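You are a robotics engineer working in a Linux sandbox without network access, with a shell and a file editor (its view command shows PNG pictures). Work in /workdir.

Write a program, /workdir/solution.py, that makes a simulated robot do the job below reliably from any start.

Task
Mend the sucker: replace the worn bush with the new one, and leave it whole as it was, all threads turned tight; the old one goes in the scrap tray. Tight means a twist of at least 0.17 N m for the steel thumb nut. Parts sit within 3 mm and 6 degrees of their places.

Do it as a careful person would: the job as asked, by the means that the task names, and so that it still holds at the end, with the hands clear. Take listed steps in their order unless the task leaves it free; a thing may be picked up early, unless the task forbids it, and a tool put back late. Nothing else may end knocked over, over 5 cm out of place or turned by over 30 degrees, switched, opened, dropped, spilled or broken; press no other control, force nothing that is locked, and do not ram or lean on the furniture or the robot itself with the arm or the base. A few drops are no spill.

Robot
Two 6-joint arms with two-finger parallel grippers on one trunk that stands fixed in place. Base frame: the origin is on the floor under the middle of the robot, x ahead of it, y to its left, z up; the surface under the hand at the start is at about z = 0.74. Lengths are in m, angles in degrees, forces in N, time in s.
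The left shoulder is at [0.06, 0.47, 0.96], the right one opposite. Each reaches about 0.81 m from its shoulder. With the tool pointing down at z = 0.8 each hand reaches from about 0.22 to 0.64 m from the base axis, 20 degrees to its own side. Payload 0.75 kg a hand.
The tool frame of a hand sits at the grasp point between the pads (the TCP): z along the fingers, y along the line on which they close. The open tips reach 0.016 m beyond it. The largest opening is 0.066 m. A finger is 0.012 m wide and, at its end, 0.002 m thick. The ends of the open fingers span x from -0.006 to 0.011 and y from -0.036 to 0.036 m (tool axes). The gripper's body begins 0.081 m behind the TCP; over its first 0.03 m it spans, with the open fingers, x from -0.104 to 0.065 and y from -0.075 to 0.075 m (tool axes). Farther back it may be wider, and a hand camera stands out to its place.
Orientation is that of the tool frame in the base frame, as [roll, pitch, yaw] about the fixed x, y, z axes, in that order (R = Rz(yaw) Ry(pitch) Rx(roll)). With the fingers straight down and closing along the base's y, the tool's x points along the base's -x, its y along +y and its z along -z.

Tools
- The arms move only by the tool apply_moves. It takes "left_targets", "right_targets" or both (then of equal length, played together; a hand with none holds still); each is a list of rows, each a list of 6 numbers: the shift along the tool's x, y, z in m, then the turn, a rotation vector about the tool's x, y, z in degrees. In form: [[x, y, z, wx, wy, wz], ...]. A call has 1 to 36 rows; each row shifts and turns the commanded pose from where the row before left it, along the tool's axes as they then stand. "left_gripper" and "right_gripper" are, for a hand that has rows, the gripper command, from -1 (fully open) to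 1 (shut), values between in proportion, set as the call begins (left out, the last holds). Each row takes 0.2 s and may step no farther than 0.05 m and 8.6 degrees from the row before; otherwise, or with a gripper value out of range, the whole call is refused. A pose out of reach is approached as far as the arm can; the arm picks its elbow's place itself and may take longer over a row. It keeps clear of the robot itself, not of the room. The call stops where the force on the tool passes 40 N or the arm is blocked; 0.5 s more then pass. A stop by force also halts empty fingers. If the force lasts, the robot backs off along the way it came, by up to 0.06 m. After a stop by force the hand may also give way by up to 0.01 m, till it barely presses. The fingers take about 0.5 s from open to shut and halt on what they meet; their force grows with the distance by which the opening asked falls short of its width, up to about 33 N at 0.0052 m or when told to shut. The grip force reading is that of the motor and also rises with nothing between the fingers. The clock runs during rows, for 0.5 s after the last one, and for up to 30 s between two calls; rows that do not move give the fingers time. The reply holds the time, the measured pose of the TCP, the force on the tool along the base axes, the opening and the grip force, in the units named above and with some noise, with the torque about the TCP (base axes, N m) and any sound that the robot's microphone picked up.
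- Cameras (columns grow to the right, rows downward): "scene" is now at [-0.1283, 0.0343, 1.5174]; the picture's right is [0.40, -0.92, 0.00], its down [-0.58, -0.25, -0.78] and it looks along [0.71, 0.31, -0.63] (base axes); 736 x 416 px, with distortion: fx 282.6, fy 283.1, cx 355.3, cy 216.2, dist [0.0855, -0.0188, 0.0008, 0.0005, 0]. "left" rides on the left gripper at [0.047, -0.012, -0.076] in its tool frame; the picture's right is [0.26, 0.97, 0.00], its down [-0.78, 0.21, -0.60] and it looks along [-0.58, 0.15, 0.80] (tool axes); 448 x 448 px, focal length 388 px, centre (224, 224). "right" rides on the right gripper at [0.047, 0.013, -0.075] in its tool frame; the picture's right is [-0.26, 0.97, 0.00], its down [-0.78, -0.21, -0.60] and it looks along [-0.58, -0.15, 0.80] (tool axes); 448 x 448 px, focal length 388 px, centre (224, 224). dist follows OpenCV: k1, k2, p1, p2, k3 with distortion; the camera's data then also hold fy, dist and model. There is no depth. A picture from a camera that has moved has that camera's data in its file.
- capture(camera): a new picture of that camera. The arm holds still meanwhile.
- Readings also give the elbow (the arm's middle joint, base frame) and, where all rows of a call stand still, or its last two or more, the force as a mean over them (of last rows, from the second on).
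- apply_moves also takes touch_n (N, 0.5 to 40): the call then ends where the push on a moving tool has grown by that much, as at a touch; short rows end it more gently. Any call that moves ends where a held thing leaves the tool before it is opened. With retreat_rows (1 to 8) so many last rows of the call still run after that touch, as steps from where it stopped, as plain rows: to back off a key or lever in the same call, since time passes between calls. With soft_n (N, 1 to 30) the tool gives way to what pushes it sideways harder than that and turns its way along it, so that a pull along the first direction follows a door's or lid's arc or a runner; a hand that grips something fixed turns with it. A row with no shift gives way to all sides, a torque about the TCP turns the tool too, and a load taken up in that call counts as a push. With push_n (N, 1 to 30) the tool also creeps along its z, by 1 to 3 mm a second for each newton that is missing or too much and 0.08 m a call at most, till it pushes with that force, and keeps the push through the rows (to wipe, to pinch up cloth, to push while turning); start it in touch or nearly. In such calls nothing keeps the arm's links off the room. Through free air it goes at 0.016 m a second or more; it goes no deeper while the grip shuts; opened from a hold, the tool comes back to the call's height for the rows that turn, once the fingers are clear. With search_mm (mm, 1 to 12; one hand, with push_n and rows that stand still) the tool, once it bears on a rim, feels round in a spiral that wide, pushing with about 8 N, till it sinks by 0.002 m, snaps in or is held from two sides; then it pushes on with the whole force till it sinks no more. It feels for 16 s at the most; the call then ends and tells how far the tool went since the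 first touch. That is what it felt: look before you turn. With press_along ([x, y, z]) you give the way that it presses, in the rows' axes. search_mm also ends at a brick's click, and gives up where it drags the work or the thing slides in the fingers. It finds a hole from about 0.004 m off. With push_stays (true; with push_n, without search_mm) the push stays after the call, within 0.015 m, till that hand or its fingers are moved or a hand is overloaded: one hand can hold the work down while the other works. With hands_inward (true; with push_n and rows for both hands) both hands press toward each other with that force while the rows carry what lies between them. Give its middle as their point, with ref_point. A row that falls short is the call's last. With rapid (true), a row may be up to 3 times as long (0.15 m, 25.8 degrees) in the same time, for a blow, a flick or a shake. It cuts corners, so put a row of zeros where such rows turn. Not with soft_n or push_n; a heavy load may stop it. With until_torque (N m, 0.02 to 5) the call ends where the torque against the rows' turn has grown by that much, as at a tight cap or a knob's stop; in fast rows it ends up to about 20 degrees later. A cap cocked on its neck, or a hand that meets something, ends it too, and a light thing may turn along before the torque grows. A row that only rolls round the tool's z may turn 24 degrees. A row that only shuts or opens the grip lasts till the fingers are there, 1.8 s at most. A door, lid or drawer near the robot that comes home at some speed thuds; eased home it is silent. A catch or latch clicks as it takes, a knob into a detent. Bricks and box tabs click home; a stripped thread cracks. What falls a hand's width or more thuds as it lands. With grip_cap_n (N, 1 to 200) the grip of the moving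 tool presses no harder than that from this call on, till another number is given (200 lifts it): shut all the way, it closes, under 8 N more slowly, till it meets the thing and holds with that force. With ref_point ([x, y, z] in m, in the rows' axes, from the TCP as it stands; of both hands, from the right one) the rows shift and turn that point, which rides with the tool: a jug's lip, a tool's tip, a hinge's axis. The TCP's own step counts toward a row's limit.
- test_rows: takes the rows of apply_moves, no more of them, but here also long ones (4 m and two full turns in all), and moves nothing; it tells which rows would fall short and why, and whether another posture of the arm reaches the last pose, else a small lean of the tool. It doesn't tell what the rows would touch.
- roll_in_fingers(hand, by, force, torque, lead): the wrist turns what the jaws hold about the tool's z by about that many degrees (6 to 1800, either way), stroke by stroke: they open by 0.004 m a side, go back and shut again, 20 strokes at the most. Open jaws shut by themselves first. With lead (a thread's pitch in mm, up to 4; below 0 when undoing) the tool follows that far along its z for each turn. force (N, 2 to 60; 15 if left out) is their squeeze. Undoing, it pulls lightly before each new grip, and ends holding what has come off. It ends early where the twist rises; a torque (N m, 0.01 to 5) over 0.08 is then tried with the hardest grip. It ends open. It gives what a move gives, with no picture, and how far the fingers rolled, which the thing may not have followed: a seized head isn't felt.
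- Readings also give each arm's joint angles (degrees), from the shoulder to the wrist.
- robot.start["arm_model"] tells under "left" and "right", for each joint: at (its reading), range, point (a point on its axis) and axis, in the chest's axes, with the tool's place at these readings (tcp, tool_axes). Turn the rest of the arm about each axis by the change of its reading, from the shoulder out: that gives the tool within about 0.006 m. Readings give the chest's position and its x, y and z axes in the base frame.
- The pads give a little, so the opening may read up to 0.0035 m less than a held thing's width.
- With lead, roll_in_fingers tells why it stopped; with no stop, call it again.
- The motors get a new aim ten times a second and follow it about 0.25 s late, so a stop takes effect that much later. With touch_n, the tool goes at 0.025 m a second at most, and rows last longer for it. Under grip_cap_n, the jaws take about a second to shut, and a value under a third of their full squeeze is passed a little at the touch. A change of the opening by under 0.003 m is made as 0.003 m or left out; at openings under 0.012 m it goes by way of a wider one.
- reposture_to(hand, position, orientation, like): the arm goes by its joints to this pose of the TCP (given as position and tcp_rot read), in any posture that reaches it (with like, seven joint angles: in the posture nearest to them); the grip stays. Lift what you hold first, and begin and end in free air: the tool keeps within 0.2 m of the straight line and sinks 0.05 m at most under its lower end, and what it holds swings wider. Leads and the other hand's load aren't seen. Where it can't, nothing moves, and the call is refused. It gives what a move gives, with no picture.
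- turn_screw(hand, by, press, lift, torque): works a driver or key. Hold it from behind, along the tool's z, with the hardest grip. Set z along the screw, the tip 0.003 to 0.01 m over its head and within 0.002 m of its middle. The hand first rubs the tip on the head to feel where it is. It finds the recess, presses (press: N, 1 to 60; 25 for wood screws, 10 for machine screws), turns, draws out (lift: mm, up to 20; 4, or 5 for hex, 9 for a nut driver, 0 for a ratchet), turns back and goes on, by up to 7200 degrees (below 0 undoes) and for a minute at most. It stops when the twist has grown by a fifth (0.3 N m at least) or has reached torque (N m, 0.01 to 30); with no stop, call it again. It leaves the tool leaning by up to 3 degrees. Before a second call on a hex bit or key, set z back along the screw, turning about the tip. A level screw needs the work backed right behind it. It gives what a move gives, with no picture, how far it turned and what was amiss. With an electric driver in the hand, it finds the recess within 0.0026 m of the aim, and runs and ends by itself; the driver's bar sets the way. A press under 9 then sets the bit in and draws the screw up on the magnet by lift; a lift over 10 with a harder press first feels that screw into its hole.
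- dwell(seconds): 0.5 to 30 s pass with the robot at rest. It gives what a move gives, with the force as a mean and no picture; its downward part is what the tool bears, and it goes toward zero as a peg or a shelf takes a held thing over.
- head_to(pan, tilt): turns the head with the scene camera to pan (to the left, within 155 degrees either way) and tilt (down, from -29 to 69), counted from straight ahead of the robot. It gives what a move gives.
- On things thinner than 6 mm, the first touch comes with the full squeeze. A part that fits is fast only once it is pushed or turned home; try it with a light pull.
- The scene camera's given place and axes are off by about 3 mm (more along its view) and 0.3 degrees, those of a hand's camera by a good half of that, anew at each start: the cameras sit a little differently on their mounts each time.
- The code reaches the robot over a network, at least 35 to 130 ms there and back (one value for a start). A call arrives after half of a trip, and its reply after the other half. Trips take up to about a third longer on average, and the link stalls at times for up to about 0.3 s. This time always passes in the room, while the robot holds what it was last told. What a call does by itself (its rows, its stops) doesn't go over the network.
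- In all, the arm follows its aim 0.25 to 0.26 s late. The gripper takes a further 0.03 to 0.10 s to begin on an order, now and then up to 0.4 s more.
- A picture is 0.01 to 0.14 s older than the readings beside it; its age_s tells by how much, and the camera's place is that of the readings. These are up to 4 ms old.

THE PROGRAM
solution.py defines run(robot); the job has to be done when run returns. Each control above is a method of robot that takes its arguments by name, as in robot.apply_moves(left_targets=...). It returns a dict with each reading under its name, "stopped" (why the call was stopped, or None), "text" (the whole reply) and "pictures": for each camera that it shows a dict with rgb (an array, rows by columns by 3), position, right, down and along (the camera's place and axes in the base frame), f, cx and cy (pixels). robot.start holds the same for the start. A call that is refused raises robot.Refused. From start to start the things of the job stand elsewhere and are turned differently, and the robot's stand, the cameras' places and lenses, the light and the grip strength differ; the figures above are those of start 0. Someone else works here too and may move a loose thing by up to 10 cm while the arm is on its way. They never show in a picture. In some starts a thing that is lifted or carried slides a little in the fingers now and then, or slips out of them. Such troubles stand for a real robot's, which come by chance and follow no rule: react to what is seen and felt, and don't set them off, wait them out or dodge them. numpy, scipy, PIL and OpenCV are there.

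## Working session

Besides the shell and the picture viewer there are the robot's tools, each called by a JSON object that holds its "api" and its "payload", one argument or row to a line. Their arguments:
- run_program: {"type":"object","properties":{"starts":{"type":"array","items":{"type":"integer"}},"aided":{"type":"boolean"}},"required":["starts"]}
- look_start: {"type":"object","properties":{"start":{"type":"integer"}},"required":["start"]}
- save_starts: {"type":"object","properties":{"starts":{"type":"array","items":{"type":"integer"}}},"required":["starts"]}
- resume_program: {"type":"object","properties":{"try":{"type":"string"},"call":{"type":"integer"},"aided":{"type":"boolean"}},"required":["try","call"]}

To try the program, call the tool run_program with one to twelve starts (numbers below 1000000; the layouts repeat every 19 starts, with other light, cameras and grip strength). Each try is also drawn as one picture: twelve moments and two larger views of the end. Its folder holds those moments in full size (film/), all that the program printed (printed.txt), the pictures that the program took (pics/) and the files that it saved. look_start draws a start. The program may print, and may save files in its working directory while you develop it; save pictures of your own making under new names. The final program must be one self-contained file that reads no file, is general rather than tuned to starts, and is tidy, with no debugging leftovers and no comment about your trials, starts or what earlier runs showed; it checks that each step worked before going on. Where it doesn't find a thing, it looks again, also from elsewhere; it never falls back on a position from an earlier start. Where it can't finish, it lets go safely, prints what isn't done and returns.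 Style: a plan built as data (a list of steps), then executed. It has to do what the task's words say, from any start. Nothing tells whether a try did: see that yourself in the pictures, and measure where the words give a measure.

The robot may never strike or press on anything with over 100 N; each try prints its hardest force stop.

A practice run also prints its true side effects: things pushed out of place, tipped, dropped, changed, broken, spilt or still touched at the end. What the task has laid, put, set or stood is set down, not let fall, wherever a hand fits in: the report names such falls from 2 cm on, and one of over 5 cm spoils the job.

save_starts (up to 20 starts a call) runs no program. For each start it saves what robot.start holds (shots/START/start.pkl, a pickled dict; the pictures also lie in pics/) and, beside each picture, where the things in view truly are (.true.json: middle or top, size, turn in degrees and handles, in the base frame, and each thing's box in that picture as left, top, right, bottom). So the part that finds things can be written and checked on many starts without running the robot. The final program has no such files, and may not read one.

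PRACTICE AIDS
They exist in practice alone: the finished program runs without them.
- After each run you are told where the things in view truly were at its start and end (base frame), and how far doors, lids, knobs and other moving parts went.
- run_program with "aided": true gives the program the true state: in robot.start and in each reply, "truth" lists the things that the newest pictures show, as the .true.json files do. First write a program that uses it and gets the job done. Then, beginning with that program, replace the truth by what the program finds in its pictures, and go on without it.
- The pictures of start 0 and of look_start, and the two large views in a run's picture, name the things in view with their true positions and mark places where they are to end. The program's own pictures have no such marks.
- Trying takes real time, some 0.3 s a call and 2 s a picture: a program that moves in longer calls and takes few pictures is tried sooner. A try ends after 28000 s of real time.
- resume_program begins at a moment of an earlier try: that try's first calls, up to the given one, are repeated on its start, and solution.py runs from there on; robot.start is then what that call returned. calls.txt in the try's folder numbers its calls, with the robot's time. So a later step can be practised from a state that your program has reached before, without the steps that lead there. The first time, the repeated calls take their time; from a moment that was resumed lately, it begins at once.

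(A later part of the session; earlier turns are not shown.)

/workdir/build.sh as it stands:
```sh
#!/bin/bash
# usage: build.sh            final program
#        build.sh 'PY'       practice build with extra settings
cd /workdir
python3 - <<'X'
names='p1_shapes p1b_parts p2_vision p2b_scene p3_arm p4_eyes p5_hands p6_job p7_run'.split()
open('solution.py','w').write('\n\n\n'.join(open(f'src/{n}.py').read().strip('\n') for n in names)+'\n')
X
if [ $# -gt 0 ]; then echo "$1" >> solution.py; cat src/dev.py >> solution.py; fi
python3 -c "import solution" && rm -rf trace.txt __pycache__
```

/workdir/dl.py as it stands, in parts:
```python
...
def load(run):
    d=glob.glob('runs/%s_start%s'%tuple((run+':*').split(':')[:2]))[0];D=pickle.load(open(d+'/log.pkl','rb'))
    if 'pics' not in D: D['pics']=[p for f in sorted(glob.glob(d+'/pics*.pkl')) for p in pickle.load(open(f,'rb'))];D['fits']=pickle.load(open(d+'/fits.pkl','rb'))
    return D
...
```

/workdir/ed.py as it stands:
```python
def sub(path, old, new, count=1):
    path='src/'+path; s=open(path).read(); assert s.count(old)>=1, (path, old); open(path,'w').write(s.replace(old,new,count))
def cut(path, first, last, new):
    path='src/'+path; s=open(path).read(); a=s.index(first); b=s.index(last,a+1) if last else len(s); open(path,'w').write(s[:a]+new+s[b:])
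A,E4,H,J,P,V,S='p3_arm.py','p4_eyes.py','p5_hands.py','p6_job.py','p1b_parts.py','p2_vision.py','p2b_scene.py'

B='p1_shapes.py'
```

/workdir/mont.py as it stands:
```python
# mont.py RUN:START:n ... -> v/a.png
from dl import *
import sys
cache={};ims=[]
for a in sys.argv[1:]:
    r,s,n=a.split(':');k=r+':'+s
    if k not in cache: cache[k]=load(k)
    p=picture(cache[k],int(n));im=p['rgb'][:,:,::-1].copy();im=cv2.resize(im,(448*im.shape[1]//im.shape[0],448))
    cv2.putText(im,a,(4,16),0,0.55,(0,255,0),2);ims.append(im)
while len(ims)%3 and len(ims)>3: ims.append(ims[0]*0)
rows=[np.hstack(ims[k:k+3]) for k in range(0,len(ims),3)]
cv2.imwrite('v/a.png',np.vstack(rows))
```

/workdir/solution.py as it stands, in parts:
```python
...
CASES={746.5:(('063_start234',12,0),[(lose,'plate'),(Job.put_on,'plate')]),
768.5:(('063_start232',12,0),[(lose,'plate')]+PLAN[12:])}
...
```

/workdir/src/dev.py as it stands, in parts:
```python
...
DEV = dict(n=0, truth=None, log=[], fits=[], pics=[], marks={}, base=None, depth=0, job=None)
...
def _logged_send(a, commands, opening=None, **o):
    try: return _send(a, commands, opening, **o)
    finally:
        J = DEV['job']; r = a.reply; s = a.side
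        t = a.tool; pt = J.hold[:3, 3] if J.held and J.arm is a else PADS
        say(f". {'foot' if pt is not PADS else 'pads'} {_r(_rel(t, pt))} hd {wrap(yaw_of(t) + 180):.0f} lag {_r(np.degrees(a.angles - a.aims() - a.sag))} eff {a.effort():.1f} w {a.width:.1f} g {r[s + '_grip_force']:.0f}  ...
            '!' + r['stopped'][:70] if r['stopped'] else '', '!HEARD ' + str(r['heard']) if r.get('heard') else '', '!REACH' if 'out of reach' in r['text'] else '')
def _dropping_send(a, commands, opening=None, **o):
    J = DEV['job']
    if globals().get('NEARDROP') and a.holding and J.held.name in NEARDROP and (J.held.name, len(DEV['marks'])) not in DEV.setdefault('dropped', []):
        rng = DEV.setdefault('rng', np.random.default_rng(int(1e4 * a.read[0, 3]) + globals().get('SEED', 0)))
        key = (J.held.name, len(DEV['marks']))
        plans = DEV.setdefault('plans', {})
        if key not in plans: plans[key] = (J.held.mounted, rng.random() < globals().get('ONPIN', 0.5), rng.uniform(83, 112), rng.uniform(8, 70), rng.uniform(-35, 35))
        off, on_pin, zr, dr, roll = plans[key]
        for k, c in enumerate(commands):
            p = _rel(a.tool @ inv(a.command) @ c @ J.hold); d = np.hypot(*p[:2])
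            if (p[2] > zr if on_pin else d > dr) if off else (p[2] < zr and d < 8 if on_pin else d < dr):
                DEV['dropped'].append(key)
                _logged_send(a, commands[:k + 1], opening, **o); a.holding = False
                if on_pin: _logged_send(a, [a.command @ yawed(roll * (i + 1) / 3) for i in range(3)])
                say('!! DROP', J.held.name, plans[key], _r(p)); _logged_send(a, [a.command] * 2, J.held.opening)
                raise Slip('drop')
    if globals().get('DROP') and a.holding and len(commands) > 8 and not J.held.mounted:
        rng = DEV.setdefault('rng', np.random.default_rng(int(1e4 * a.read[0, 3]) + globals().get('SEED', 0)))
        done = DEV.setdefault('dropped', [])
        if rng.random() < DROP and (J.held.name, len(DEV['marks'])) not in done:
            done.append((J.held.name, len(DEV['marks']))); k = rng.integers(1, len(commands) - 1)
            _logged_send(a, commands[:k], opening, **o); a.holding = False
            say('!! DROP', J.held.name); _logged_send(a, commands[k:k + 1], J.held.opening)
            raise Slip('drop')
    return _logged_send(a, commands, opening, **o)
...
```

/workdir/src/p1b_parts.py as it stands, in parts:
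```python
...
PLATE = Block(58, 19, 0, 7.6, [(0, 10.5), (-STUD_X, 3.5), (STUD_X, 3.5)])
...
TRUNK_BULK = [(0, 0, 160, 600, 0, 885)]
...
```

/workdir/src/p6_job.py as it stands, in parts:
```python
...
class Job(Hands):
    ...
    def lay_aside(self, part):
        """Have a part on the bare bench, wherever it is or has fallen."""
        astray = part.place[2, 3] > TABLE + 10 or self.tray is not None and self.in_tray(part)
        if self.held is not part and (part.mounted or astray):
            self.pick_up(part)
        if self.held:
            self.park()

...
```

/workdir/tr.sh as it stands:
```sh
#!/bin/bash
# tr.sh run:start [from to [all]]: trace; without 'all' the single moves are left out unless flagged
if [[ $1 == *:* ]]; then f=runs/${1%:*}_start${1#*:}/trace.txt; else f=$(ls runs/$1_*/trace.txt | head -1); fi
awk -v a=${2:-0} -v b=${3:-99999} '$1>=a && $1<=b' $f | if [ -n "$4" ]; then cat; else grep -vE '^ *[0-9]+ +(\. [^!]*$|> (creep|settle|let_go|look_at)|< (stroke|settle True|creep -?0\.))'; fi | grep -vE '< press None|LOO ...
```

{"api": "resume_program", "payload": {
  "try": "063_start234",
  "call": 538,
  "aided": true
}}

```text
start 234: the program ran to its end; ended at 882 s after 110 calls; force stops 0; side effects: none; picture: runs/068_start234/film.png
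truly, at the start (base frame, m): sucker piston middle [0.54, 0.17, 0.802], turned -90.0 degrees; new bush middle [0.599, 0.261, 0.755], turned -88.0 degrees; blue cover plate middle [0.54, 0.17, 0.804], turned -90.0 degrees; white spacer ring middle [0.54, 0.17, 0.832], turned -90.0 degrees; steel thumb nut middle [0.54, 0.215, 0.814], turned -90.0 degrees; steel thumb nut middle [0.54, 0.125, 0.814], turned -90.0 degrees; red sucker cup middle [0.54, 0.17, 0.847], turned -90.0 degrees; worn bush middle [0.54, 0.17, 0.793], turned -90.0 degrees; scrap tray top [0.27, -0.11, 0.744], turned -101.0 degrees; scrap tray middle [0.27, -0.11, 0.752], turned -101.0 degrees
truly, at the end (base frame, m): sucker piston middle [0.539, 0.17, 0.803], turned -89.0 degrees; new bush middle [0.54, 0.17, 0.793], turned -138.0 degrees; blue cover plate middle [0.54, 0.17, 0.804], turned -90.0 degrees; white spacer ring middle [0.406, 0.173, 0.746], turned -94.0 degrees; steel thumb nut middle [0.387, 0.288, 0.746], turned -63.0 degrees; steel thumb nut middle [0.465, 0.299, 0.746], turned -39.0 degrees; red sucker cup middle [0.431, 0.236, 0.748], turned -90.0 degrees; worn bush middle [0.273, -0.112, 0.759], turned -118.0 degrees; scrap tray top [0.27, -0.11, 0.744], turned -101.0 degrees; leaflet middle [0.798, 0.148, 0.873], turned -106.0 degrees; scrap tray middle [0.27, -0.11, 0.752], turned -101.0 degrees
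[529] put on plate: the fingers missed the plate
The sucker is mended, and the worn bush is in the scrap tray.

calls 624 pictures 19 real 103 clock 881.4
```

{"api": "resume_program", "payload": {
  "try": "063_start232",
  "call": 543,
  "aided": true
}}

```text
start 232: the program ran to its end; ended at 1614 s after 590 calls; force stops 1, the hardest at 49 N; side effects: none; picture: runs/069_start232/film.png
truly, at the start (base frame, m): new bush middle [0.662, 0.236, 0.755], turned -79.0 degrees; blue cover plate middle [0.54, 0.17, 0.804], turned -90.0 degrees; white spacer ring middle [0.54, 0.17, 0.832], turned -90.0 degrees; steel thumb nut middle [0.54, 0.215, 0.814], turned -90.0 degrees; steel thumb nut middle [0.54, 0.125, 0.814], turned -90.0 degrees; red sucker cup middle [0.54, 0.17, 0.847], turned -90.0 degrees; worn bush middle [0.54, 0.17, 0.793], turned -90.0 degrees; scrap tray top [0.27, -0.11, 0.744], turned -101.0 degrees; scrap tray middle [0.27, -0.11, 0.752], turned -101.0 degrees
truly, at the end (base frame, m): sucker piston middle [0.54, 0.17, 0.802], turned -86.0 degrees; new bush middle [0.54, 0.17, 0.793], turned -112.0 degrees; blue cover plate middle [0.54, 0.17, 0.804], turned -90.0 degrees; white spacer ring middle [0.541, 0.169, 0.832], turned -58.0 degrees; steel thumb nut middle [0.54, 0.215, 0.814], turned -129.0 degrees; steel thumb nut middle [0.54, 0.125, 0.814], turned -89.0 degrees; red sucker cup middle [0.54, 0.17, 0.847], turned -87.0 degrees; worn bush middle [0.275, -0.109, 0.759], turned -119.0 degrees; scrap tray top [0.27, -0.11, 0.744], turned -101.0 degrees; scrap tray middle [0.27, -0.11, 0.752], turned -101.0 degrees
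The sucker is mended, and the worn bush is in the scrap tray.

calls 1133 pictures 76 real 676 clock 1613.5
```

```bash
cd /workdir; ./tr.sh 068:234 524 530 all | cut -c1-130
python3 - <<'X'
from ed import *
sub('dev.py','''        off, on_pin, zr, dr, roll = plans[key]
''','''        off, on_pin, zr, dr, roll = plans[key]
        if (1000 * dr) % 1 > globals().get('CHANCE', 1): DEV['dropped'].append(key); return _logged_send(a, commands, opening, **o)
        if J.held.form is not PLATE: on_pin = False
''')
X
./build.sh 'NEARDROP={"plate","cup","ring","first nut","second nut","worn bush","new bush"};CHANCE=0.35;SEED=5;ONPIN=0.3'
```

```text
524 pads [-1.2 -4.3 86.5] hd -84 lag [0 -0.8 -0.6 -0.1 0.5 0.2] eff -6.2 w 52.9 g 0 F [-2 0 4] Tz -0.05 tw -0.01 
525 < sight 0.59/203 corr [-0.2 0.1 -0.1] [0 0 -0.1]
525 < locate plate True 0.64/167 foot [-0.6 -2.6 76.4] mid [-0.7 -4] tilt 21.2 | true [-1 -5] foot 65 tilt 153
525 > creep @[0.3 -7.6 93.3] force=3 near=1
526 pads [-16.2 -19.8 62.7] hd -82 lag [-0.7 1.1 -0.6 0 0.2 0.1] eff 9.1 w 53.4 g 2 F [18 -9 1] Tz 0.04 tw 0.10 
526 < creep -18.84
526 > settle @[0.3 -7.6 93.3]
527 pads [-22 -26 59.8] hd -81 lag [-0.4 1 -0.7 0 0.2 0.3] eff 8.6 w 53.4 g 1 F [17 -9 -4] Tz 0.04 tw 0.08 
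528 pads [-26.6 -21.6 60.6] hd -78 lag [-1.1 0.7 -0.3 0 -0.7 2.5] eff 6.2 w 45.1 g 31 F [17 -8 -1] Tz 0.39 tw 0.47 
529 pads [-23.2 -26.1 60.1] hd -81 lag [-0.5 0.7 -0.3 -0.2 -0.1 0.4] eff 6.4 w 53.1 g 1 F [13 -7 -5] Tz 0.08 tw 0.10 
529 STEP RAISED the fingers missed the plate
529 > recover
```

{"api": "run_program", "payload": {
  "starts": [200,201,202,203,204,205,206,207,208,209,210,211],
  "aided": true
}}

```text
start 200: the program ran to its end; ended at 504 s after 239 calls; force stops 0; side effects: lifter cup is still touched; picture: runs/070_start200/film.png
truly, at the start (base frame, m): new bush middle [0.644, 0.201, 0.755], turned 26.0 degrees; blue cover plate middle [0.54, 0.17, 0.804], turned -90.0 degrees; white spacer ring middle [0.54, 0.17, 0.832], turned -90.0 degrees; steel thumb nut middle [0.54, 0.215, 0.814], turned -90.0 degrees; steel thumb nut middle [0.54, 0.125, 0.814], turned -90.0 degrees; red sucker cup middle [0.54, 0.17, 0.847], turned -90.0 degrees; worn bush middle [0.54, 0.17, 0.793], turned -90.0 degrees; scrap tray top [0.27, -0.11, 0.744], turned -101.0 degrees; scrap tray middle [0.27, -0.11, 0.752], turned -101.0 degrees
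truly, at the end (base frame, m): sucker piston middle [0.541, 0.169, 0.811], turned -90.0 degrees; new bush middle [0.644, 0.201, 0.755], turned 26.0 degrees; blue cover plate middle [0.54, 0.17, 0.804], turned -90.0 degrees; white spacer ring middle [0.541, 0.169, 0.841], turned -89.0 degrees; steel thumb nut middle [0.54, 0.215, 0.814], turned -90.0 degrees; steel thumb nut middle [0.54, 0.125, 0.814], turned -90.0 degrees; worn bush middle [0.54, 0.17, 0.793], turned -90.0 degrees; scrap tray top [0.27, -0.11, 0.744], turned -101.0 degrees; scrap tray middle [0.27, -0.11, 0.752], turned -101.0 degrees
[31] take off cup: drop
take off cup: the cup is nowhere to be seen
take off cup: the cup is nowhere to be seen
take off cup: the cup is nowhere to be seen
take off cup: the cup is nowhere to be seen
Not done: take off cup, take off ring, press piston, loosen second nut, loosen first nut, unscrew first nut, unscrew second nut, take off plate, scrap worn bush, press piston, put on new bush, put on plate, screw on second nut, screw on first nut, tighten second nut, tighten first nut, put on ring, snap on cup, stand clear

calls 239 pictures 99 real 626 clock 503.8

start 201: the program ran to its end; ended at 1119 s after 675 calls; force stops 0; side effects: lifter bush old was dropped, not set down; picture: runs/070_start201/film.png
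truly, at the start (base frame, m): sucker piston middle [0.54, 0.17, 0.802], turned -90.0 degrees; new bush middle [0.601, 0.119, 0.755], turned 163.0 degrees; blue cover plate middle [0.54, 0.17, 0.804], turned -90.0 degrees; white spacer ring middle [0.54, 0.17, 0.832], turned -90.0 degrees; steel thumb nut middle [0.54, 0.215, 0.814], turned -90.0 degrees; steel thumb nut middle [0.54, 0.125, 0.814], turned -90.0 degrees; red sucker cup middle [0.54, 0.17, 0.847], turned -90.0 degrees; worn bush middle [0.54, 0.17, 0.793], turned -90.0 degrees; scrap tray top [0.27, -0.11, 0.744], turned -101.0 degrees; scrap tray middle [0.27, -0.11, 0.752], turned -101.0 degrees
truly, at the end (base frame, m): sucker piston middle [0.54, 0.17, 0.803], turned -93.0 degrees; new bush middle [0.601, 0.119, 0.755], turned 163.0 degrees; blue cover plate middle [0.432, 0.412, 0.744], turned -10.0 degrees; white spacer ring middle [0.472, 0.296, 0.746], turned -51.0 degrees; steel thumb nut middle [0.409, 0.17, 0.746], turned -29.0 degrees; steel thumb nut middle [0.39, 0.303, 0.746], turned -61.0 degrees; red sucker cup middle [0.425, 0.241, 0.748], turned -88.0 degrees; scrap tray top [0.27, -0.11, 0.744], turned -101.0 degrees; scrap tray middle [0.27, -0.11, 0.752], turned -101.0 degrees
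[24] take off cup: the part has left the fingers
[256] unscrew first nut: drop
[416] take off plate: drop
[483] scrap worn bush: drop
scrap worn bush: the worn bush is nowhere to be seen
scrap worn bush: the worn bush is nowhere to be seen
scrap worn bush: the worn bush is nowhere to be seen
scrap worn bush: the worn bush is nowhere to be seen
Not done: scrap worn bush, press piston, put on new bush, put on plate, screw on second nut, screw on first nut, tighten second nut, tighten first nut, put on ring, snap on cup, stand clear

calls 675 pictures 132 real 1233 clock 1118.6

start 202: the program ran to its end; ended at 3102 s after 1403 calls; force stops 2, the hardest at 40 N; side effects: lifter nut0 on the floor; picture: runs/070_start202/film.png
truly, at the start (base frame, m): sucker piston middle [0.54, 0.12, 0.802], turned -90.0 degrees; new bush middle [0.555, 0.252, 0.755], turned 111.0 degrees; blue cover plate middle [0.54, 0.12, 0.804], turned -90.0 degrees; white spacer ring middle [0.54, 0.12, 0.832], turned -90.0 degrees; steel thumb nut middle [0.54, 0.165, 0.814], turned -90.0 degrees; steel thumb nut middle [0.54, 0.075, 0.814], turned -90.0 degrees; red sucker cup middle [0.54, 0.12, 0.847], turned -90.0 degrees; worn bush middle [0.54, 0.12, 0.793], turned -90.0 degrees; scrap tray top [0.27, -0.16, 0.744], turned -101.0 degrees; scrap tray middle [0.27, -0.16, 0.752], turned -101.0 degrees
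truly, at the end (base frame, m): sucker piston middle [0.539, 0.121, 0.803], turned -89.0 degrees; new bush middle [0.54, 0.12, 0.793], turned 105.0 degrees; blue cover plate middle [0.54, 0.119, 0.804], turned -89.0 degrees; white spacer ring middle [0.409, 0.137, 0.746], turned -99.0 degrees; steel thumb nut middle [0.54, 0.075, 0.814], turned -54.0 degrees; red sucker cup middle [0.434, 0.201, 0.748], turned -91.0 degrees; worn bush middle [0.272, -0.157, 0.759], turned -109.0 degrees; scrap tray top [0.27, -0.16, 0.744], turned -101.0 degrees; scrap tray middle [0.27, -0.16, 0.752], turned -101.0 degrees
[578] put on plate: drop
[648] screw on second nut: drop
[944] screw on first nut: drop
[980] screw on first nut: the first nut does not lift
[1017] screw on first nut: the fingers missed the first nut
[1176] screw on first nut: the fingers could not be put round the first nut
[1399] screw on first nut: the fingers could not be put round the first nut
Not done: screw on first nut, tighten second nut, tighten first nut, put on ring, snap on cup, stand clear

calls 1403 pictures 281 real 3514 clock 3101.8

start 203: the program ran to its end; ended at 5393 s after 2221 calls; force stops 3, the hardest at 40 N; side effects: lifter cup on the floor; picture: runs/070_start203/film.png
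truly, at the start (base frame, m): sucker piston middle [0.59, 0.22, 0.802], turned -90.0 degrees; new bush middle [0.492, 0.171, 0.755], turned -142.0 degrees; blue cover plate middle [0.59, 0.22, 0.804], turned -90.0 degrees; white spacer ring middle [0.59, 0.22, 0.832], turned -90.0 degrees; steel thumb nut middle [0.59, 0.265, 0.814], turned -90.0 degrees; steel thumb nut middle [0.59, 0.175, 0.814], turned -90.0 degrees; red sucker cup middle [0.59, 0.22, 0.847], turned -90.0 degrees; worn bush middle [0.59, 0.22, 0.793], turned -90.0 degrees; scrap tray top [0.32, -0.06, 0.744], turned -101.0 degrees; scrap tray middle [0.32, -0.06, 0.752], turned -101.0 degrees
truly, at the end (base frame, m): sucker piston middle [0.591, 0.22, 0.802], turned -84.0 degrees; new bush middle [0.59, 0.22, 0.793], turned -149.0 degrees; blue cover plate middle [0.59, 0.22, 0.804], turned -90.0 degrees; white spacer ring middle [0.591, 0.22, 0.832], turned -30.0 degrees; steel thumb nut middle [0.59, 0.265, 0.814], turned -140.0 degrees; steel thumb nut middle [0.59, 0.175, 0.814], turned 120.0 degrees; worn bush middle [0.323, -0.057, 0.759], turned -177.0 degrees; scrap tray top [0.32, -0.06, 0.744], turned -101.0 degrees; scrap tray middle [0.32, -0.06, 0.752], turned -101.0 degrees
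[43] take off cup: drop
[407] unscrew second nut: drop
[479] scrap worn bush: drop
[744] screw on second nut: the fingers could not be put round the second nut
[897] screw on second nut: the fingers could not be put round the second nut
[1016] screw on second nut: the fingers could not be put round the second nut
[1225] screw on second nut: the fingers could not be put round the second nut
[1470] screw on first nut: drop
[1747] put on ring: drop
[1942] snap on cup: the cup is nowhere to be seen
[2040] snap on cup: the cup is nowhere to be seen
[2117] snap on cup: the cup is nowhere to be seen
[2167] snap on cup: the cup is nowhere to be seen
[2217] snap on cup: the cup is nowhere to be seen
Not done: snap on cup, stand clear

calls 2221 pictures 592 real 5514 clock 5392.8

start 204: the program ran to its end; ended at 3128 s after 1493 calls; force stops 0; side effects: none; picture: runs/070_start204/film.png
truly, at the start (base frame, m): new bush middle [0.331, 0.201, 0.755], turned -157.0 degrees; blue cover plate middle [0.509, 0.255, 0.804], turned -45.0 degrees; steel thumb nut middle [0.477, 0.286, 0.814], turned -45.0 degrees; steel thumb nut middle [0.541, 0.223, 0.814], turned -45.0 degrees; red sucker cup middle [0.509, 0.255, 0.847], turned -45.0 degrees; scrap tray top [0.516, -0.134, 0.744], turned -56.0 degrees; scrap tray middle [0.516, -0.134, 0.752], turned -56.0 degrees; leaflet middle [0.726, 0.406, 0.873], turned -46.0 degrees
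truly, at the end (base frame, m): sucker piston middle [0.509, 0.255, 0.803], turned -34.0 degrees; blue cover plate middle [0.51, 0.254, 0.804], turned -45.0 degrees; steel thumb nut middle [0.477, 0.286, 0.814], turned -77.0 degrees; steel thumb nut middle [0.541, 0.223, 0.814], turned -72.0 degrees; red sucker cup middle [0.374, 0.327, 0.748], turned -44.0 degrees; worn bush middle [0.514, -0.136, 0.759], turned -91.0 degrees; scrap tray top [0.516, -0.134, 0.744], turned -56.0 degrees; scrap tray middle [0.516, -0.134, 0.752], turned -56.0 degrees
[59] take off ring: drop
[530] put on plate: drop
[956] put on ring: drop
[1190] put on ring: the ring is nowhere to be seen
[1387] put on ring: the fingers could not be put round the ring
[1477] put on ring: the ring is nowhere to be seen
[1489] put on ring: the fingers missed the ring
Not done: put on ring, snap on cup, stand clear

calls 1493 pictures 347 real 3278 clock 3128.3

start 205: the program ran to its end; ended at 1290 s after 972 calls; force stops 0; side effects: none; picture: runs/070_start205/film.png
truly, at the start (base frame, m): sucker piston middle [0.54, 0.17, 0.802], turned -90.0 degrees; new bush middle [0.605, 0.105, 0.755], turned -56.0 degrees; blue cover plate middle [0.54, 0.17, 0.804], turned -90.0 degrees; white spacer ring middle [0.54, 0.17, 0.832], turned -90.0 degrees; steel thumb nut middle [0.54, 0.215, 0.814], turned -90.0 degrees; steel thumb nut middle [0.54, 0.125, 0.814], turned -90.0 degrees; red sucker cup middle [0.54, 0.17, 0.847], turned -90.0 degrees; worn bush middle [0.54, 0.17, 0.793], turned -90.0 degrees; scrap tray top [0.27, -0.11, 0.744], turned -101.0 degrees; scrap tray middle [0.27, -0.11, 0.752], turned -101.0 degrees
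truly, at the end (base frame, m): sucker piston middle [0.54, 0.17, 0.802], turned -90.0 degrees; new bush middle [0.541, 0.169, 0.793], turned -57.0 degrees; blue cover plate middle [0.541, 0.169, 0.804], turned -90.0 degrees; white spacer ring middle [0.54, 0.17, 0.832], turned -90.0 degrees; steel thumb nut middle [0.54, 0.215, 0.814], turned -129.0 degrees; steel thumb nut middle [0.54, 0.125, 0.814], turned -117.0 degrees; red sucker cup middle [0.54, 0.17, 0.847], turned -87.0 degrees; worn bush middle [0.278, -0.116, 0.759], turned -118.0 degrees; scrap tray top [0.27, -0.11, 0.744], turned -101.0 degrees; scrap tray middle [0.27, -0.11, 0.752], turned -101.0 degrees
[320] unscrew second nut: drop
The sucker is mended, and the worn bush is in the scrap tray.

calls 972 pictures 116 real 1467 clock 1290.3

start 206: the program ran to its end; ended at 960 s after 656 calls; force stops 0; side effects: none; picture: runs/070_start206/film.png
truly, at the start (base frame, m): new bush middle [0.457, 0.131, 0.755], turned 26.0 degrees; blue cover plate middle [0.54, 0.12, 0.804], turned -90.0 degrees; white spacer ring middle [0.54, 0.12, 0.832], turned -90.0 degrees; steel thumb nut middle [0.54, 0.165, 0.814], turned -90.0 degrees; steel thumb nut middle [0.54, 0.075, 0.814], turned -90.0 degrees; red sucker cup middle [0.54, 0.12, 0.847], turned -90.0 degrees; worn bush middle [0.54, 0.12, 0.793], turned -90.0 degrees; scrap tray top [0.27, -0.16, 0.744], turned -101.0 degrees; scrap tray middle [0.27, -0.16, 0.752], turned -101.0 degrees
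truly, at the end (base frame, m): sucker piston middle [0.541, 0.12, 0.803], turned -90.0 degrees; new bush middle [0.457, 0.131, 0.755], turned 26.0 degrees; blue cover plate middle [0.546, 0.122, 0.82], turned -105.0 degrees; white spacer ring middle [0.447, 0.22, 0.746], turned -86.0 degrees; steel thumb nut middle [0.401, 0.266, 0.746], turned -76.0 degrees; steel thumb nut middle [0.49, 0.266, 0.746], turned -160.0 degrees; red sucker cup middle [0.377, 0.2, 0.752], turned -137.0 degrees; worn bush middle [0.541, 0.12, 0.794], turned -90.0 degrees; scrap tray top [0.27, -0.16, 0.744], turned -101.0 degrees; scrap tray middle [0.27, -0.16, 0.752], turned -101.0 degrees
[33] take off cup: drop
[395] unscrew second nut: drop
[460] take off plate: drop
[504] scrap worn bush: the fingers could not be put round the worn bush
[541] scrap worn bush: the fingers could not be put round the worn bush
[578] scrap worn bush: the fingers could not be put round the worn bush
[615] scrap worn bush: the fingers could not be put round the worn bush
[652] scrap worn bush: the fingers could not be put round the worn bush
Not done: scrap worn bush, press piston, put on new bush, put on plate, screw on second nut, screw on first nut, tighten second nut, tighten first nut, put on ring, snap on cup, stand clear

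calls 656 pictures 125 real 1173 clock 959.6

start 207: the program ran to its end; ended at 1492 s after 1091 calls; force stops 1, the hardest at 40 N; side effects: none; picture: runs/070_start207/film.png
truly, at the start (base frame, m): new bush middle [0.621, 0.075, 0.755], turned 72.0 degrees; blue cover plate middle [0.54, 0.17, 0.804], turned -90.0 degrees; white spacer ring middle [0.54, 0.17, 0.832], turned -90.0 degrees; steel thumb nut middle [0.54, 0.215, 0.814], turned -90.0 degrees; steel thumb nut middle [0.54, 0.125, 0.814], turned -90.0 degrees; red sucker cup middle [0.54, 0.17, 0.847], turned -90.0 degrees; worn bush middle [0.54, 0.17, 0.793], turned -90.0 degrees; scrap tray top [0.487, 0.043, 0.744], turned -56.0 degrees; scrap tray middle [0.487, 0.043, 0.752], turned -56.0 degrees
truly, at the end (base frame, m): sucker piston middle [0.54, 0.17, 0.802], turned -83.0 degrees; new bush middle [0.54, 0.17, 0.793], turned 13.0 degrees; blue cover plate middle [0.54, 0.169, 0.804], turned 91.0 degrees; white spacer ring middle [0.54, 0.17, 0.832], turned -100.0 degrees; steel thumb nut middle [0.54, 0.215, 0.814], turned -127.0 degrees; steel thumb nut middle [0.54, 0.125, 0.814], turned -107.0 degrees; red sucker cup middle [0.54, 0.17, 0.847], turned 56.0 degrees; worn bush middle [0.488, 0.049, 0.759], turned -94.0 degrees; scrap tray top [0.487, 0.043, 0.744], turned -56.0 degrees; scrap tray middle [0.487, 0.043, 0.752], turned -56.0 degrees
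[30] take off cup: drop
[64] take off ring: drop
[431] take off plate: drop
[578] put on plate: drop
[1049] snap on cup: the left hand has been forced off its way
The sucker is mended, and the worn bush is in the scrap tray.

calls 1091 pictures 137 real 1655 clock 1491.8

start 208: the program ran to its end; ended at 1855 s after 1218 calls; force stops 0; side effects: none; picture: runs/070_start208/film.png
truly, at the start (base frame, m): new bush middle [0.609, 0.306, 0.755], turned 20.0 degrees; blue cover plate middle [0.54, 0.17, 0.804], turned -90.0 degrees; steel thumb nut middle [0.54, 0.215, 0.814], turned -90.0 degrees; steel thumb nut middle [0.54, 0.125, 0.814], turned -90.0 degrees; red sucker cup middle [0.54, 0.17, 0.847], turned -90.0 degrees; scrap tray top [0.27, -0.11, 0.744], turned -101.0 degrees; scrap tray middle [0.27, -0.11, 0.752], turned -101.0 degrees
truly, at the end (base frame, m): blue cover plate middle [0.54, 0.17, 0.804], turned -90.0 degrees; white spacer ring middle [0.539, 0.17, 0.832], turned 7.0 degrees; steel thumb nut middle [0.54, 0.215, 0.814], turned -129.0 degrees; steel thumb nut middle [0.54, 0.125, 0.814], turned -83.0 degrees; red sucker cup middle [0.561, -0.132, 0.752], turned -26.0 degrees; worn bush middle [0.274, -0.101, 0.759], turned -118.0 degrees; scrap tray top [0.27, -0.11, 0.744], turned -101.0 degrees; scrap tray middle [0.27, -0.11, 0.752], turned -101.0 degrees
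[62] take off ring: drop
[333] unscrew second nut: drop
[816] screw on first nut: the fingers have come off the first nut
[1010] snap on cup: drop
snap on cup: the cup is nowhere to be seen
snap on cup: the cup is nowhere to be seen
snap on cup: the cup is nowhere to be seen
snap on cup: the cup is nowhere to be seen
Not done: snap on cup, stand clear

calls 1218 pictures 203 real 1895 clock 1854.9

start 209: the program ran to its end; ended at 1676 s after 882 calls; force stops 5, the hardest at 40 N; side effects: lifter nut0 on the floor; picture: runs/070_start209/film.png
truly, at the start (base frame, m): sucker piston middle [0.509, 0.255, 0.802], turned -45.0 degrees; new bush middle [0.333, 0.271, 0.755], turned 20.0 degrees; blue cover plate middle [0.509, 0.255, 0.804], turned -45.0 degrees; white spacer ring middle [0.509, 0.255, 0.832], turned -45.0 degrees; steel thumb nut middle [0.477, 0.286, 0.814], turned -45.0 degrees; steel thumb nut middle [0.541, 0.223, 0.814], turned -45.0 degrees; red sucker cup middle [0.509, 0.255, 0.847], turned -45.0 degrees; worn bush middle [0.509, 0.255, 0.793], turned -45.0 degrees; scrap tray top [0.516, -0.134, 0.744], turned -56.0 degrees; scrap tray middle [0.516, -0.134, 0.752], turned -56.0 degrees
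truly, at the end (base frame, m): sucker piston middle [0.509, 0.254, 0.803], turned -36.0 degrees; new bush middle [0.509, 0.254, 0.793], turned 45.0 degrees; blue cover plate middle [0.51, 0.254, 0.804], turned -45.0 degrees; white spacer ring middle [0.494, 0.325, 0.746], turned -42.0 degrees; steel thumb nut middle [0.541, 0.223, 0.814], turned -62.0 degrees; red sucker cup middle [0.394, 0.357, 0.748], turned -38.0 degrees; worn bush middle [0.513, -0.134, 0.759], turned -100.0 degrees; scrap tray top [0.516, -0.134, 0.744], turned -56.0 degrees; scrap tray middle [0.516, -0.134, 0.752], turned -56.0 degrees
[59] take off ring: drop
[245] unscrew first nut: drop
[347] unscrew first nut: the fingers could not be put round the first nut
[401] unscrew second nut: drop
[858] screw on first nut: the left hand was stopped on its way
[863] screw on first nut: the left hand was stopped on its way
[868] screw on first nut: the left hand was stopped on its way
[873] screw on first nut: the left hand was stopped on its way
[878] screw on first nut: the left hand was stopped on its way
Not done: screw on first nut, tighten second nut, tighten first nut, put on ring, snap on cup, stand clear

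calls 882 pictures 150 real 1966 clock 1676.3

start 210: the program ran to its end; ended at 2101 s after 1248 calls; force stops 2, the hardest at 40 N; side effects: none; picture: runs/070_start210/film.png
truly, at the start (base frame, m): new bush middle [0.515, 0.053, 0.755], turned 96.0 degrees; blue cover plate middle [0.54, 0.17, 0.804], turned -90.0 degrees; steel thumb nut middle [0.54, 0.215, 0.814], turned -90.0 degrees; steel thumb nut middle [0.54, 0.125, 0.814], turned -90.0 degrees; red sucker cup middle [0.54, 0.17, 0.847], turned -90.0 degrees; worn bush middle [0.54, 0.17, 0.793], turned -90.0 degrees; scrap tray top [0.27, -0.11, 0.744], turned -101.0 degrees; scrap tray middle [0.27, -0.11, 0.752], turned -101.0 degrees
truly, at the end (base frame, m): sucker piston middle [0.539, 0.17, 0.803], turned -95.0 degrees; new bush middle [0.539, 0.17, 0.793], turned 163.0 degrees; blue cover plate middle [0.539, 0.171, 0.804], turned -90.0 degrees; white spacer ring middle [0.49, 0.132, 0.746], turned 82.0 degrees; steel thumb nut middle [0.54, 0.215, 0.814], turned -111.0 degrees; steel thumb nut middle [0.54, 0.125, 0.814], turned 124.0 degrees; red sucker cup middle [0.427, 0.236, 0.748], turned -91.0 degrees; worn bush middle [0.277, -0.112, 0.759], turned -117.0 degrees; scrap tray top [0.27, -0.11, 0.744], turned -101.0 degrees; scrap tray middle [0.27, -0.11, 0.752], turned -101.0 degrees
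[56] take off ring: drop
[288] unscrew first nut: drop
[406] unscrew second nut: drop
[435] take off plate: drop
[534] put on new bush: drop
[562] put on new bush: the new bush does not go onto its pin
[609] put on new bush: the part has left the fingers
[745] screw on second nut: drop
[944] screw on first nut: the fingers could not be put round the first nut
[1184] put on ring: drop
[1208] put on ring: the fingers missed the ring
[1220] put on ring: the fingers missed the ring
[1233] put on ring: the fingers missed the ring
[1244] put on ring: the fingers missed the ring
Not done: put on ring, snap on cup, stand clear

calls 1248 pictures 196 real 2436 clock 2101.1

start 211: the program ran to its end; ended at 1797 s after 1404 calls; force stops 0; side effects: none; picture: runs/070_start211/film.png
truly, at the start (base frame, m): sucker piston middle [0.509, 0.255, 0.802], turned -45.0 degrees; new bush middle [0.337, 0.218, 0.755], turned -172.0 degrees; blue cover plate middle [0.509, 0.255, 0.804], turned -45.0 degrees; white spacer ring middle [0.509, 0.255, 0.832], turned -45.0 degrees; steel thumb nut middle [0.477, 0.286, 0.814], turned -45.0 degrees; steel thumb nut middle [0.541, 0.223, 0.814], turned -45.0 degrees; red sucker cup middle [0.509, 0.255, 0.847], turned -45.0 degrees; worn bush middle [0.509, 0.255, 0.793], turned -45.0 degrees; scrap tray top [0.516, -0.134, 0.744], turned -56.0 degrees; scrap tray middle [0.516, -0.134, 0.752], turned -56.0 degrees
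truly, at the end (base frame, m): sucker piston middle [0.509, 0.255, 0.802], turned -45.0 degrees; new bush middle [0.51, 0.255, 0.793], turned 142.0 degrees; blue cover plate middle [0.51, 0.255, 0.804], turned -45.0 degrees; white spacer ring middle [0.509, 0.255, 0.832], turned -31.0 degrees; steel thumb nut middle [0.477, 0.286, 0.814], turned -83.0 degrees; steel thumb nut middle [0.541, 0.223, 0.814], turned 109.0 degrees; red sucker cup middle [0.509, 0.255, 0.847], turned -105.0 degrees; worn bush middle [0.522, -0.146, 0.759], turned -101.0 degrees; scrap tray top [0.516, -0.134, 0.744], turned -56.0 degrees; scrap tray middle [0.516, -0.134, 0.752], turned -56.0 degrees; leaflet middle [0.746, 0.383, 0.873], turned -57.0 degrees
[774] put on new bush: drop
[906] screw on second nut: drop
[1253] snap on cup: drop
The sucker is mended, and the worn bush is in the scrap tray.

calls 1404 pictures 146 real 2287 clock 1796.8
```

```bash
cd /workdir; f() { ./tr.sh $1 $2 $3 | grep -E "DROP|(scan|locate) $4 True|RAISED|creep [0-9]" | cut -c1-150 | sed -E 's/ mid \[[^]]*\]//' | head -${5:-12}; echo; }; f 070:206 455 505 plate; f 070:210 1180 1221 ring; f 070:202 940 1060 "first nut" 16; f 070:209 240 350 "first nut" 8;  f 070:209 850 864 "first nut" 4; f 070:203 40 75 cup 4; f 070:204 950 1490 ring 14
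```

```text
459 !! DROP plate (True, True, 96.10242876314244, 24.23210080484752, 9.695121839060583) [1.5 -0.1 98.1]
460 < creep RAISED Slip drop
460 < draw_off RAISED Slip drop
460 STEP RAISED drop
469 < scan plate True 0.42/139 foot [-3.4 63.3 0.6] tilt 0.1 | true [-2 6] foot 58 tilt 32
504 < reach_for RAISED Trouble the fingers could not be put round the worn bush
504 STEP RAISED the fingers could not be put round the worn bush

1183 !! DROP ring (False, False, 102.23151116001654, 62.43008054024593, -22.108677621279725) [-33.2 -44.2 142.8]
1184 < carry_to_pin RAISED Slip drop
1184 STEP RAISED drop
1189 < locate ring True 0.41/91 foot [-2.5 -5.6 83.6] tilt 0.4 | true [38 -50] foot 0 tilt 180
1191 < locate ring True 0.45/91 foot [-2.4 -5.6 83.9] tilt 1.6 | true [38 -50] foot 0 tilt 180
1195 < locate ring True 0.37/91 foot [-2.4 -5.5 83.2] tilt 3.2 | true [38 -50] foot 0 tilt 180
1199 < locate ring True 0.40/92 foot [-2.2 -5.3 83.3] tilt 3.9 | true [38 -50] foot 0 tilt 180
1201 < locate ring True 0.41/91 foot [-2.2 -5.3 82.9] tilt 5.1 | true [38 -50] foot 0 tilt 180
1208 STEP RAISED the fingers missed the ring
1213 < locate ring True 0.45/92 foot [-2 -4.9 83] tilt 5.4 | true [38 -50] foot 0 tilt 180
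1215 < locate ring True 0.39/91 foot [-2.1 -5.1 82.5] tilt 5.0 | true [38 -50] foot 0 tilt 180
1220 STEP RAISED the fingers missed the ring

941 < creep 2.34
943 !! DROP first nut (False, False, 104.80373893368905, 59.02425508575457, 26.067278363533646) [-52.4 -9.6 127.3]
944 < carry_to_pin RAISED Slip drop
944 STEP RAISED drop
953 < scan first nut True REST 90 0.85/69 foot [52 69.5 0.4] tilt 0.9 | true [45 0] foot 68 tilt 0 yaw -54
958 < scan first nut True REST 90 0.48/134 foot [-79.4 -1.6 0.4] tilt 0.4 | true [45 0] foot 68 tilt 0 yaw -54
960 < scan first nut True REST 90 0.49/135 foot [-77.4 -3.9 0.8] tilt 0.8 | true [45 0] foot 68 tilt 0 yaw -54
962 < scan first nut True REST -90 0.50/133 foot [-77.5 -6.9 1.1] tilt 1.2 | true [45 0] foot 68 tilt 0 yaw -54
965 < scan first nut True REST 90 0.46/132 foot [-77.6 -4.8 1.6] tilt 1.1 | true [45 0] foot 68 tilt 0 yaw -54
967 < scan first nut True REST 90 0.50/131 foot [-77.6 -4.7 1.4] tilt 0.7 | true [45 0] foot 68 tilt 0 yaw -54
969 < locate first nut True REST 90 0.42/132 foot [-76.8 -4.5 -0.5] tilt 0.8 | true [45 0] foot 68 tilt 0 yaw -54
977 < creep 19.56
980 < carry_to_pin RAISED Trouble the first nut does not lift
980 STEP RAISED the first nut does not lift
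990 < scan first nut True REST 90 0.51/137 foot [-1.7 164.7 0.9] tilt 0.1 | true [45 0] foot 68 tilt 0 yaw -54
1006 < scan first nut True REST 90 0.63/137 foot [-211.7 183.6 -0.4] tilt 0.2 | true [45 0] foot 68 tilt 0 yaw -54

244 !! DROP first nut (True, False, 87.30035050715544, 50.260141469145445, 15.0699617154459) [-54.8 15.4 132]
245 < set_down RAISED Slip drop
245 < park RAISED Slip drop
245 STEP RAISED drop
254 < scan first nut True REST -90 0.42/103 foot [17.4 9.1 66.8] tilt 0.3 | true [45 0] foot 69 tilt 0 yaw 16
261 < scan first nut True REST -180 0.51/128 foot [-92 297.2 0.4] tilt 0.1 | true [45 0] foot 69 tilt 0 yaw 16
274 < scan first nut True REST 90 0.79/74 foot [26.3 13.7 68.1] tilt 0.2 | true [45 0] foot 69 tilt 0 yaw 16
285 < scan first nut True REST -90 0.94/59 foot [88.7 -5 0.1] tilt 0.0 | true [45 0] foot 69 tilt 0 yaw 16

856 < scan first nut True REST -90 0.49/136 foot [-218.3 327.9 -0.1] tilt 1.2 | true [45 0] foot 68 tilt 0 yaw -62
858 < reach_for RAISED Trouble the left hand was stopped on its way
858 < carry_to_pin RAISED Trouble the left hand was stopped on its way
858 STEP RAISED the left hand was stopped on its way

42 !! DROP cup (True, False, 93.20954229612519, 28.44413942457605, -30.819566246278143) [-11.3 -34 136.4]
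43 < set_down RAISED Slip drop
43 < park RAISED Slip drop
43 STEP RAISED drop

953 < creep 5.00
955 !! DROP ring (False, False, 109.43790502843223, 23.676187096863945, -11.551218474520123) [8.6 -17.9 136.5]
956 < carry_to_pin RAISED Slip drop
956 STEP RAISED drop
997 < scan ring True REST -90 0.98/64 foot [45.5 57.8 -0] tilt 0.0 | true [-154 -286] foot 0 tilt 180
1004 < scan ring True REST -90 0.88/67 foot [7.5 72.6 -0.2] tilt 0.0 | true [-154 -286] foot 0 tilt 180
1014 < scan ring True REST -90 0.90/65 foot [104.4 6.8 0.1] tilt 0.2 | true [-154 -286] foot 0 tilt 180
1055 < scan ring True REST -90 0.62/130 foot [-1.4 -6.3 67.8] tilt 0.2 | true [-154 -286] foot 0 tilt 180
1089 < scan ring True REST -90 0.80/108 foot [74.6 196.6 0.1] tilt 0.3 | true [-154 -286] foot 0 tilt 180
1122 < scan ring True REST -90 0.74/108 foot [73.7 234.1 1.5] tilt 0.4 | true [-154 -286] foot 0 tilt 180
1144 < scan ring True REST -90 0.89/58 foot [44.2 12.5 68.1] tilt 0.2 | true [-154 -286] foot 0 tilt 180
1190 < search RAISED Trouble the ring is nowhere to be seen
1190 < reach_for RAISED Trouble the ring is nowhere to be seen
1190 < carry_to_pin RAISED Trouble the ring is nowhere to be seen
```

```bash
cd /workdir; ./tr.sh 070:201 478 500 | grep -E "DROP|scan|locate" | cut -c1-150 | head -4; python3 - <<'X'
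import pickle
for s,name in ((201,'worn bush'),(200,'cup'),(204,'ring')):
    D=pickle.load(open(f'/workdir/runs/070_start{s}/log.pkl','rb'));o=[]
    for n,nm,kw,r in D['log']:
        if nm=='capture':
            for t in r.get('truth') or []:
                if name in t['name'] and 'centre' in t: o.append((n,kw['camera'][0],t['centre'],t['tilt']))
    print(s,len(o),o[-3:])
X
python3 mont.py 070:200:36 070:201:489 070:201:491 || python3 mont.py 070:200:36; python3 -c "
import cv2
a=cv2.imread('v/a.png');b=cv2.imread('runs/070_start201/film.png')[600:1000,:640];b=cv2.resize(b,(717,448));import numpy as np;cv2.imwrite('v/a.png',np.hstack([a[:,:896],b]))"
```

```text
482 !! DROP worn bush (True, False, 102.68420154459889, 65.57911663084684, 29.88798786826166) [58.6 -41.9 124.2]
488 < scan worn bush False foot [64.9 -33.1 0] mid [64.9 -33.1] tilt 0.0 | true [166 -358] foot 0 tilt 0
490 < scan worn bush False foot [64.9 -33.1 0] mid [64.9 -33.1] tilt 0.0 | true [166 -358] foot 0 tilt 0
493 < scan worn bush False foot [64.9 -33.1 0] mid [64.9 -33.1] tilt 0.0 
201 54 [(481, 'l', [0.538, 0.171, 0.878], 5), (488, 'l', [0.182, 0.004, 0.755], 0), (490, 'l', [0.182, 0.004, 0.755], 0)]
200 15 [(38, 'l', [0.077, 0.068, 0.155], 146), (40, 'l', [0.077, 0.068, 0.155], 146), (42, 'l', [0.077, 0.068, 0.155], 146)]
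204 304 [(1477, 'l', [0.198, 0.162, 0.746], 180), (1482, 'l', [0.198, 0.162, 0.746], 180), (1484, 'l', [0.198, 0.162, 0.746], 180)]Traceback (most recent call last):
  File "/workdir/mont.py", line 8, in <module>
    p=picture(cache[k],int(n));im=p['rgb'][:,:,::-1].copy();im=cv2.resize(im,(448*im.shape[1]//im.shape[0],448))
  File "/workdir/dl.py", line 19, in picture
    p=[p for k,c,p in D['pics'] if k==n][0]
      ~~~~~~~~~~~~~~~~~~~~~~~~~~~~~~~~~~^^^
IndexError: list index out of range
```

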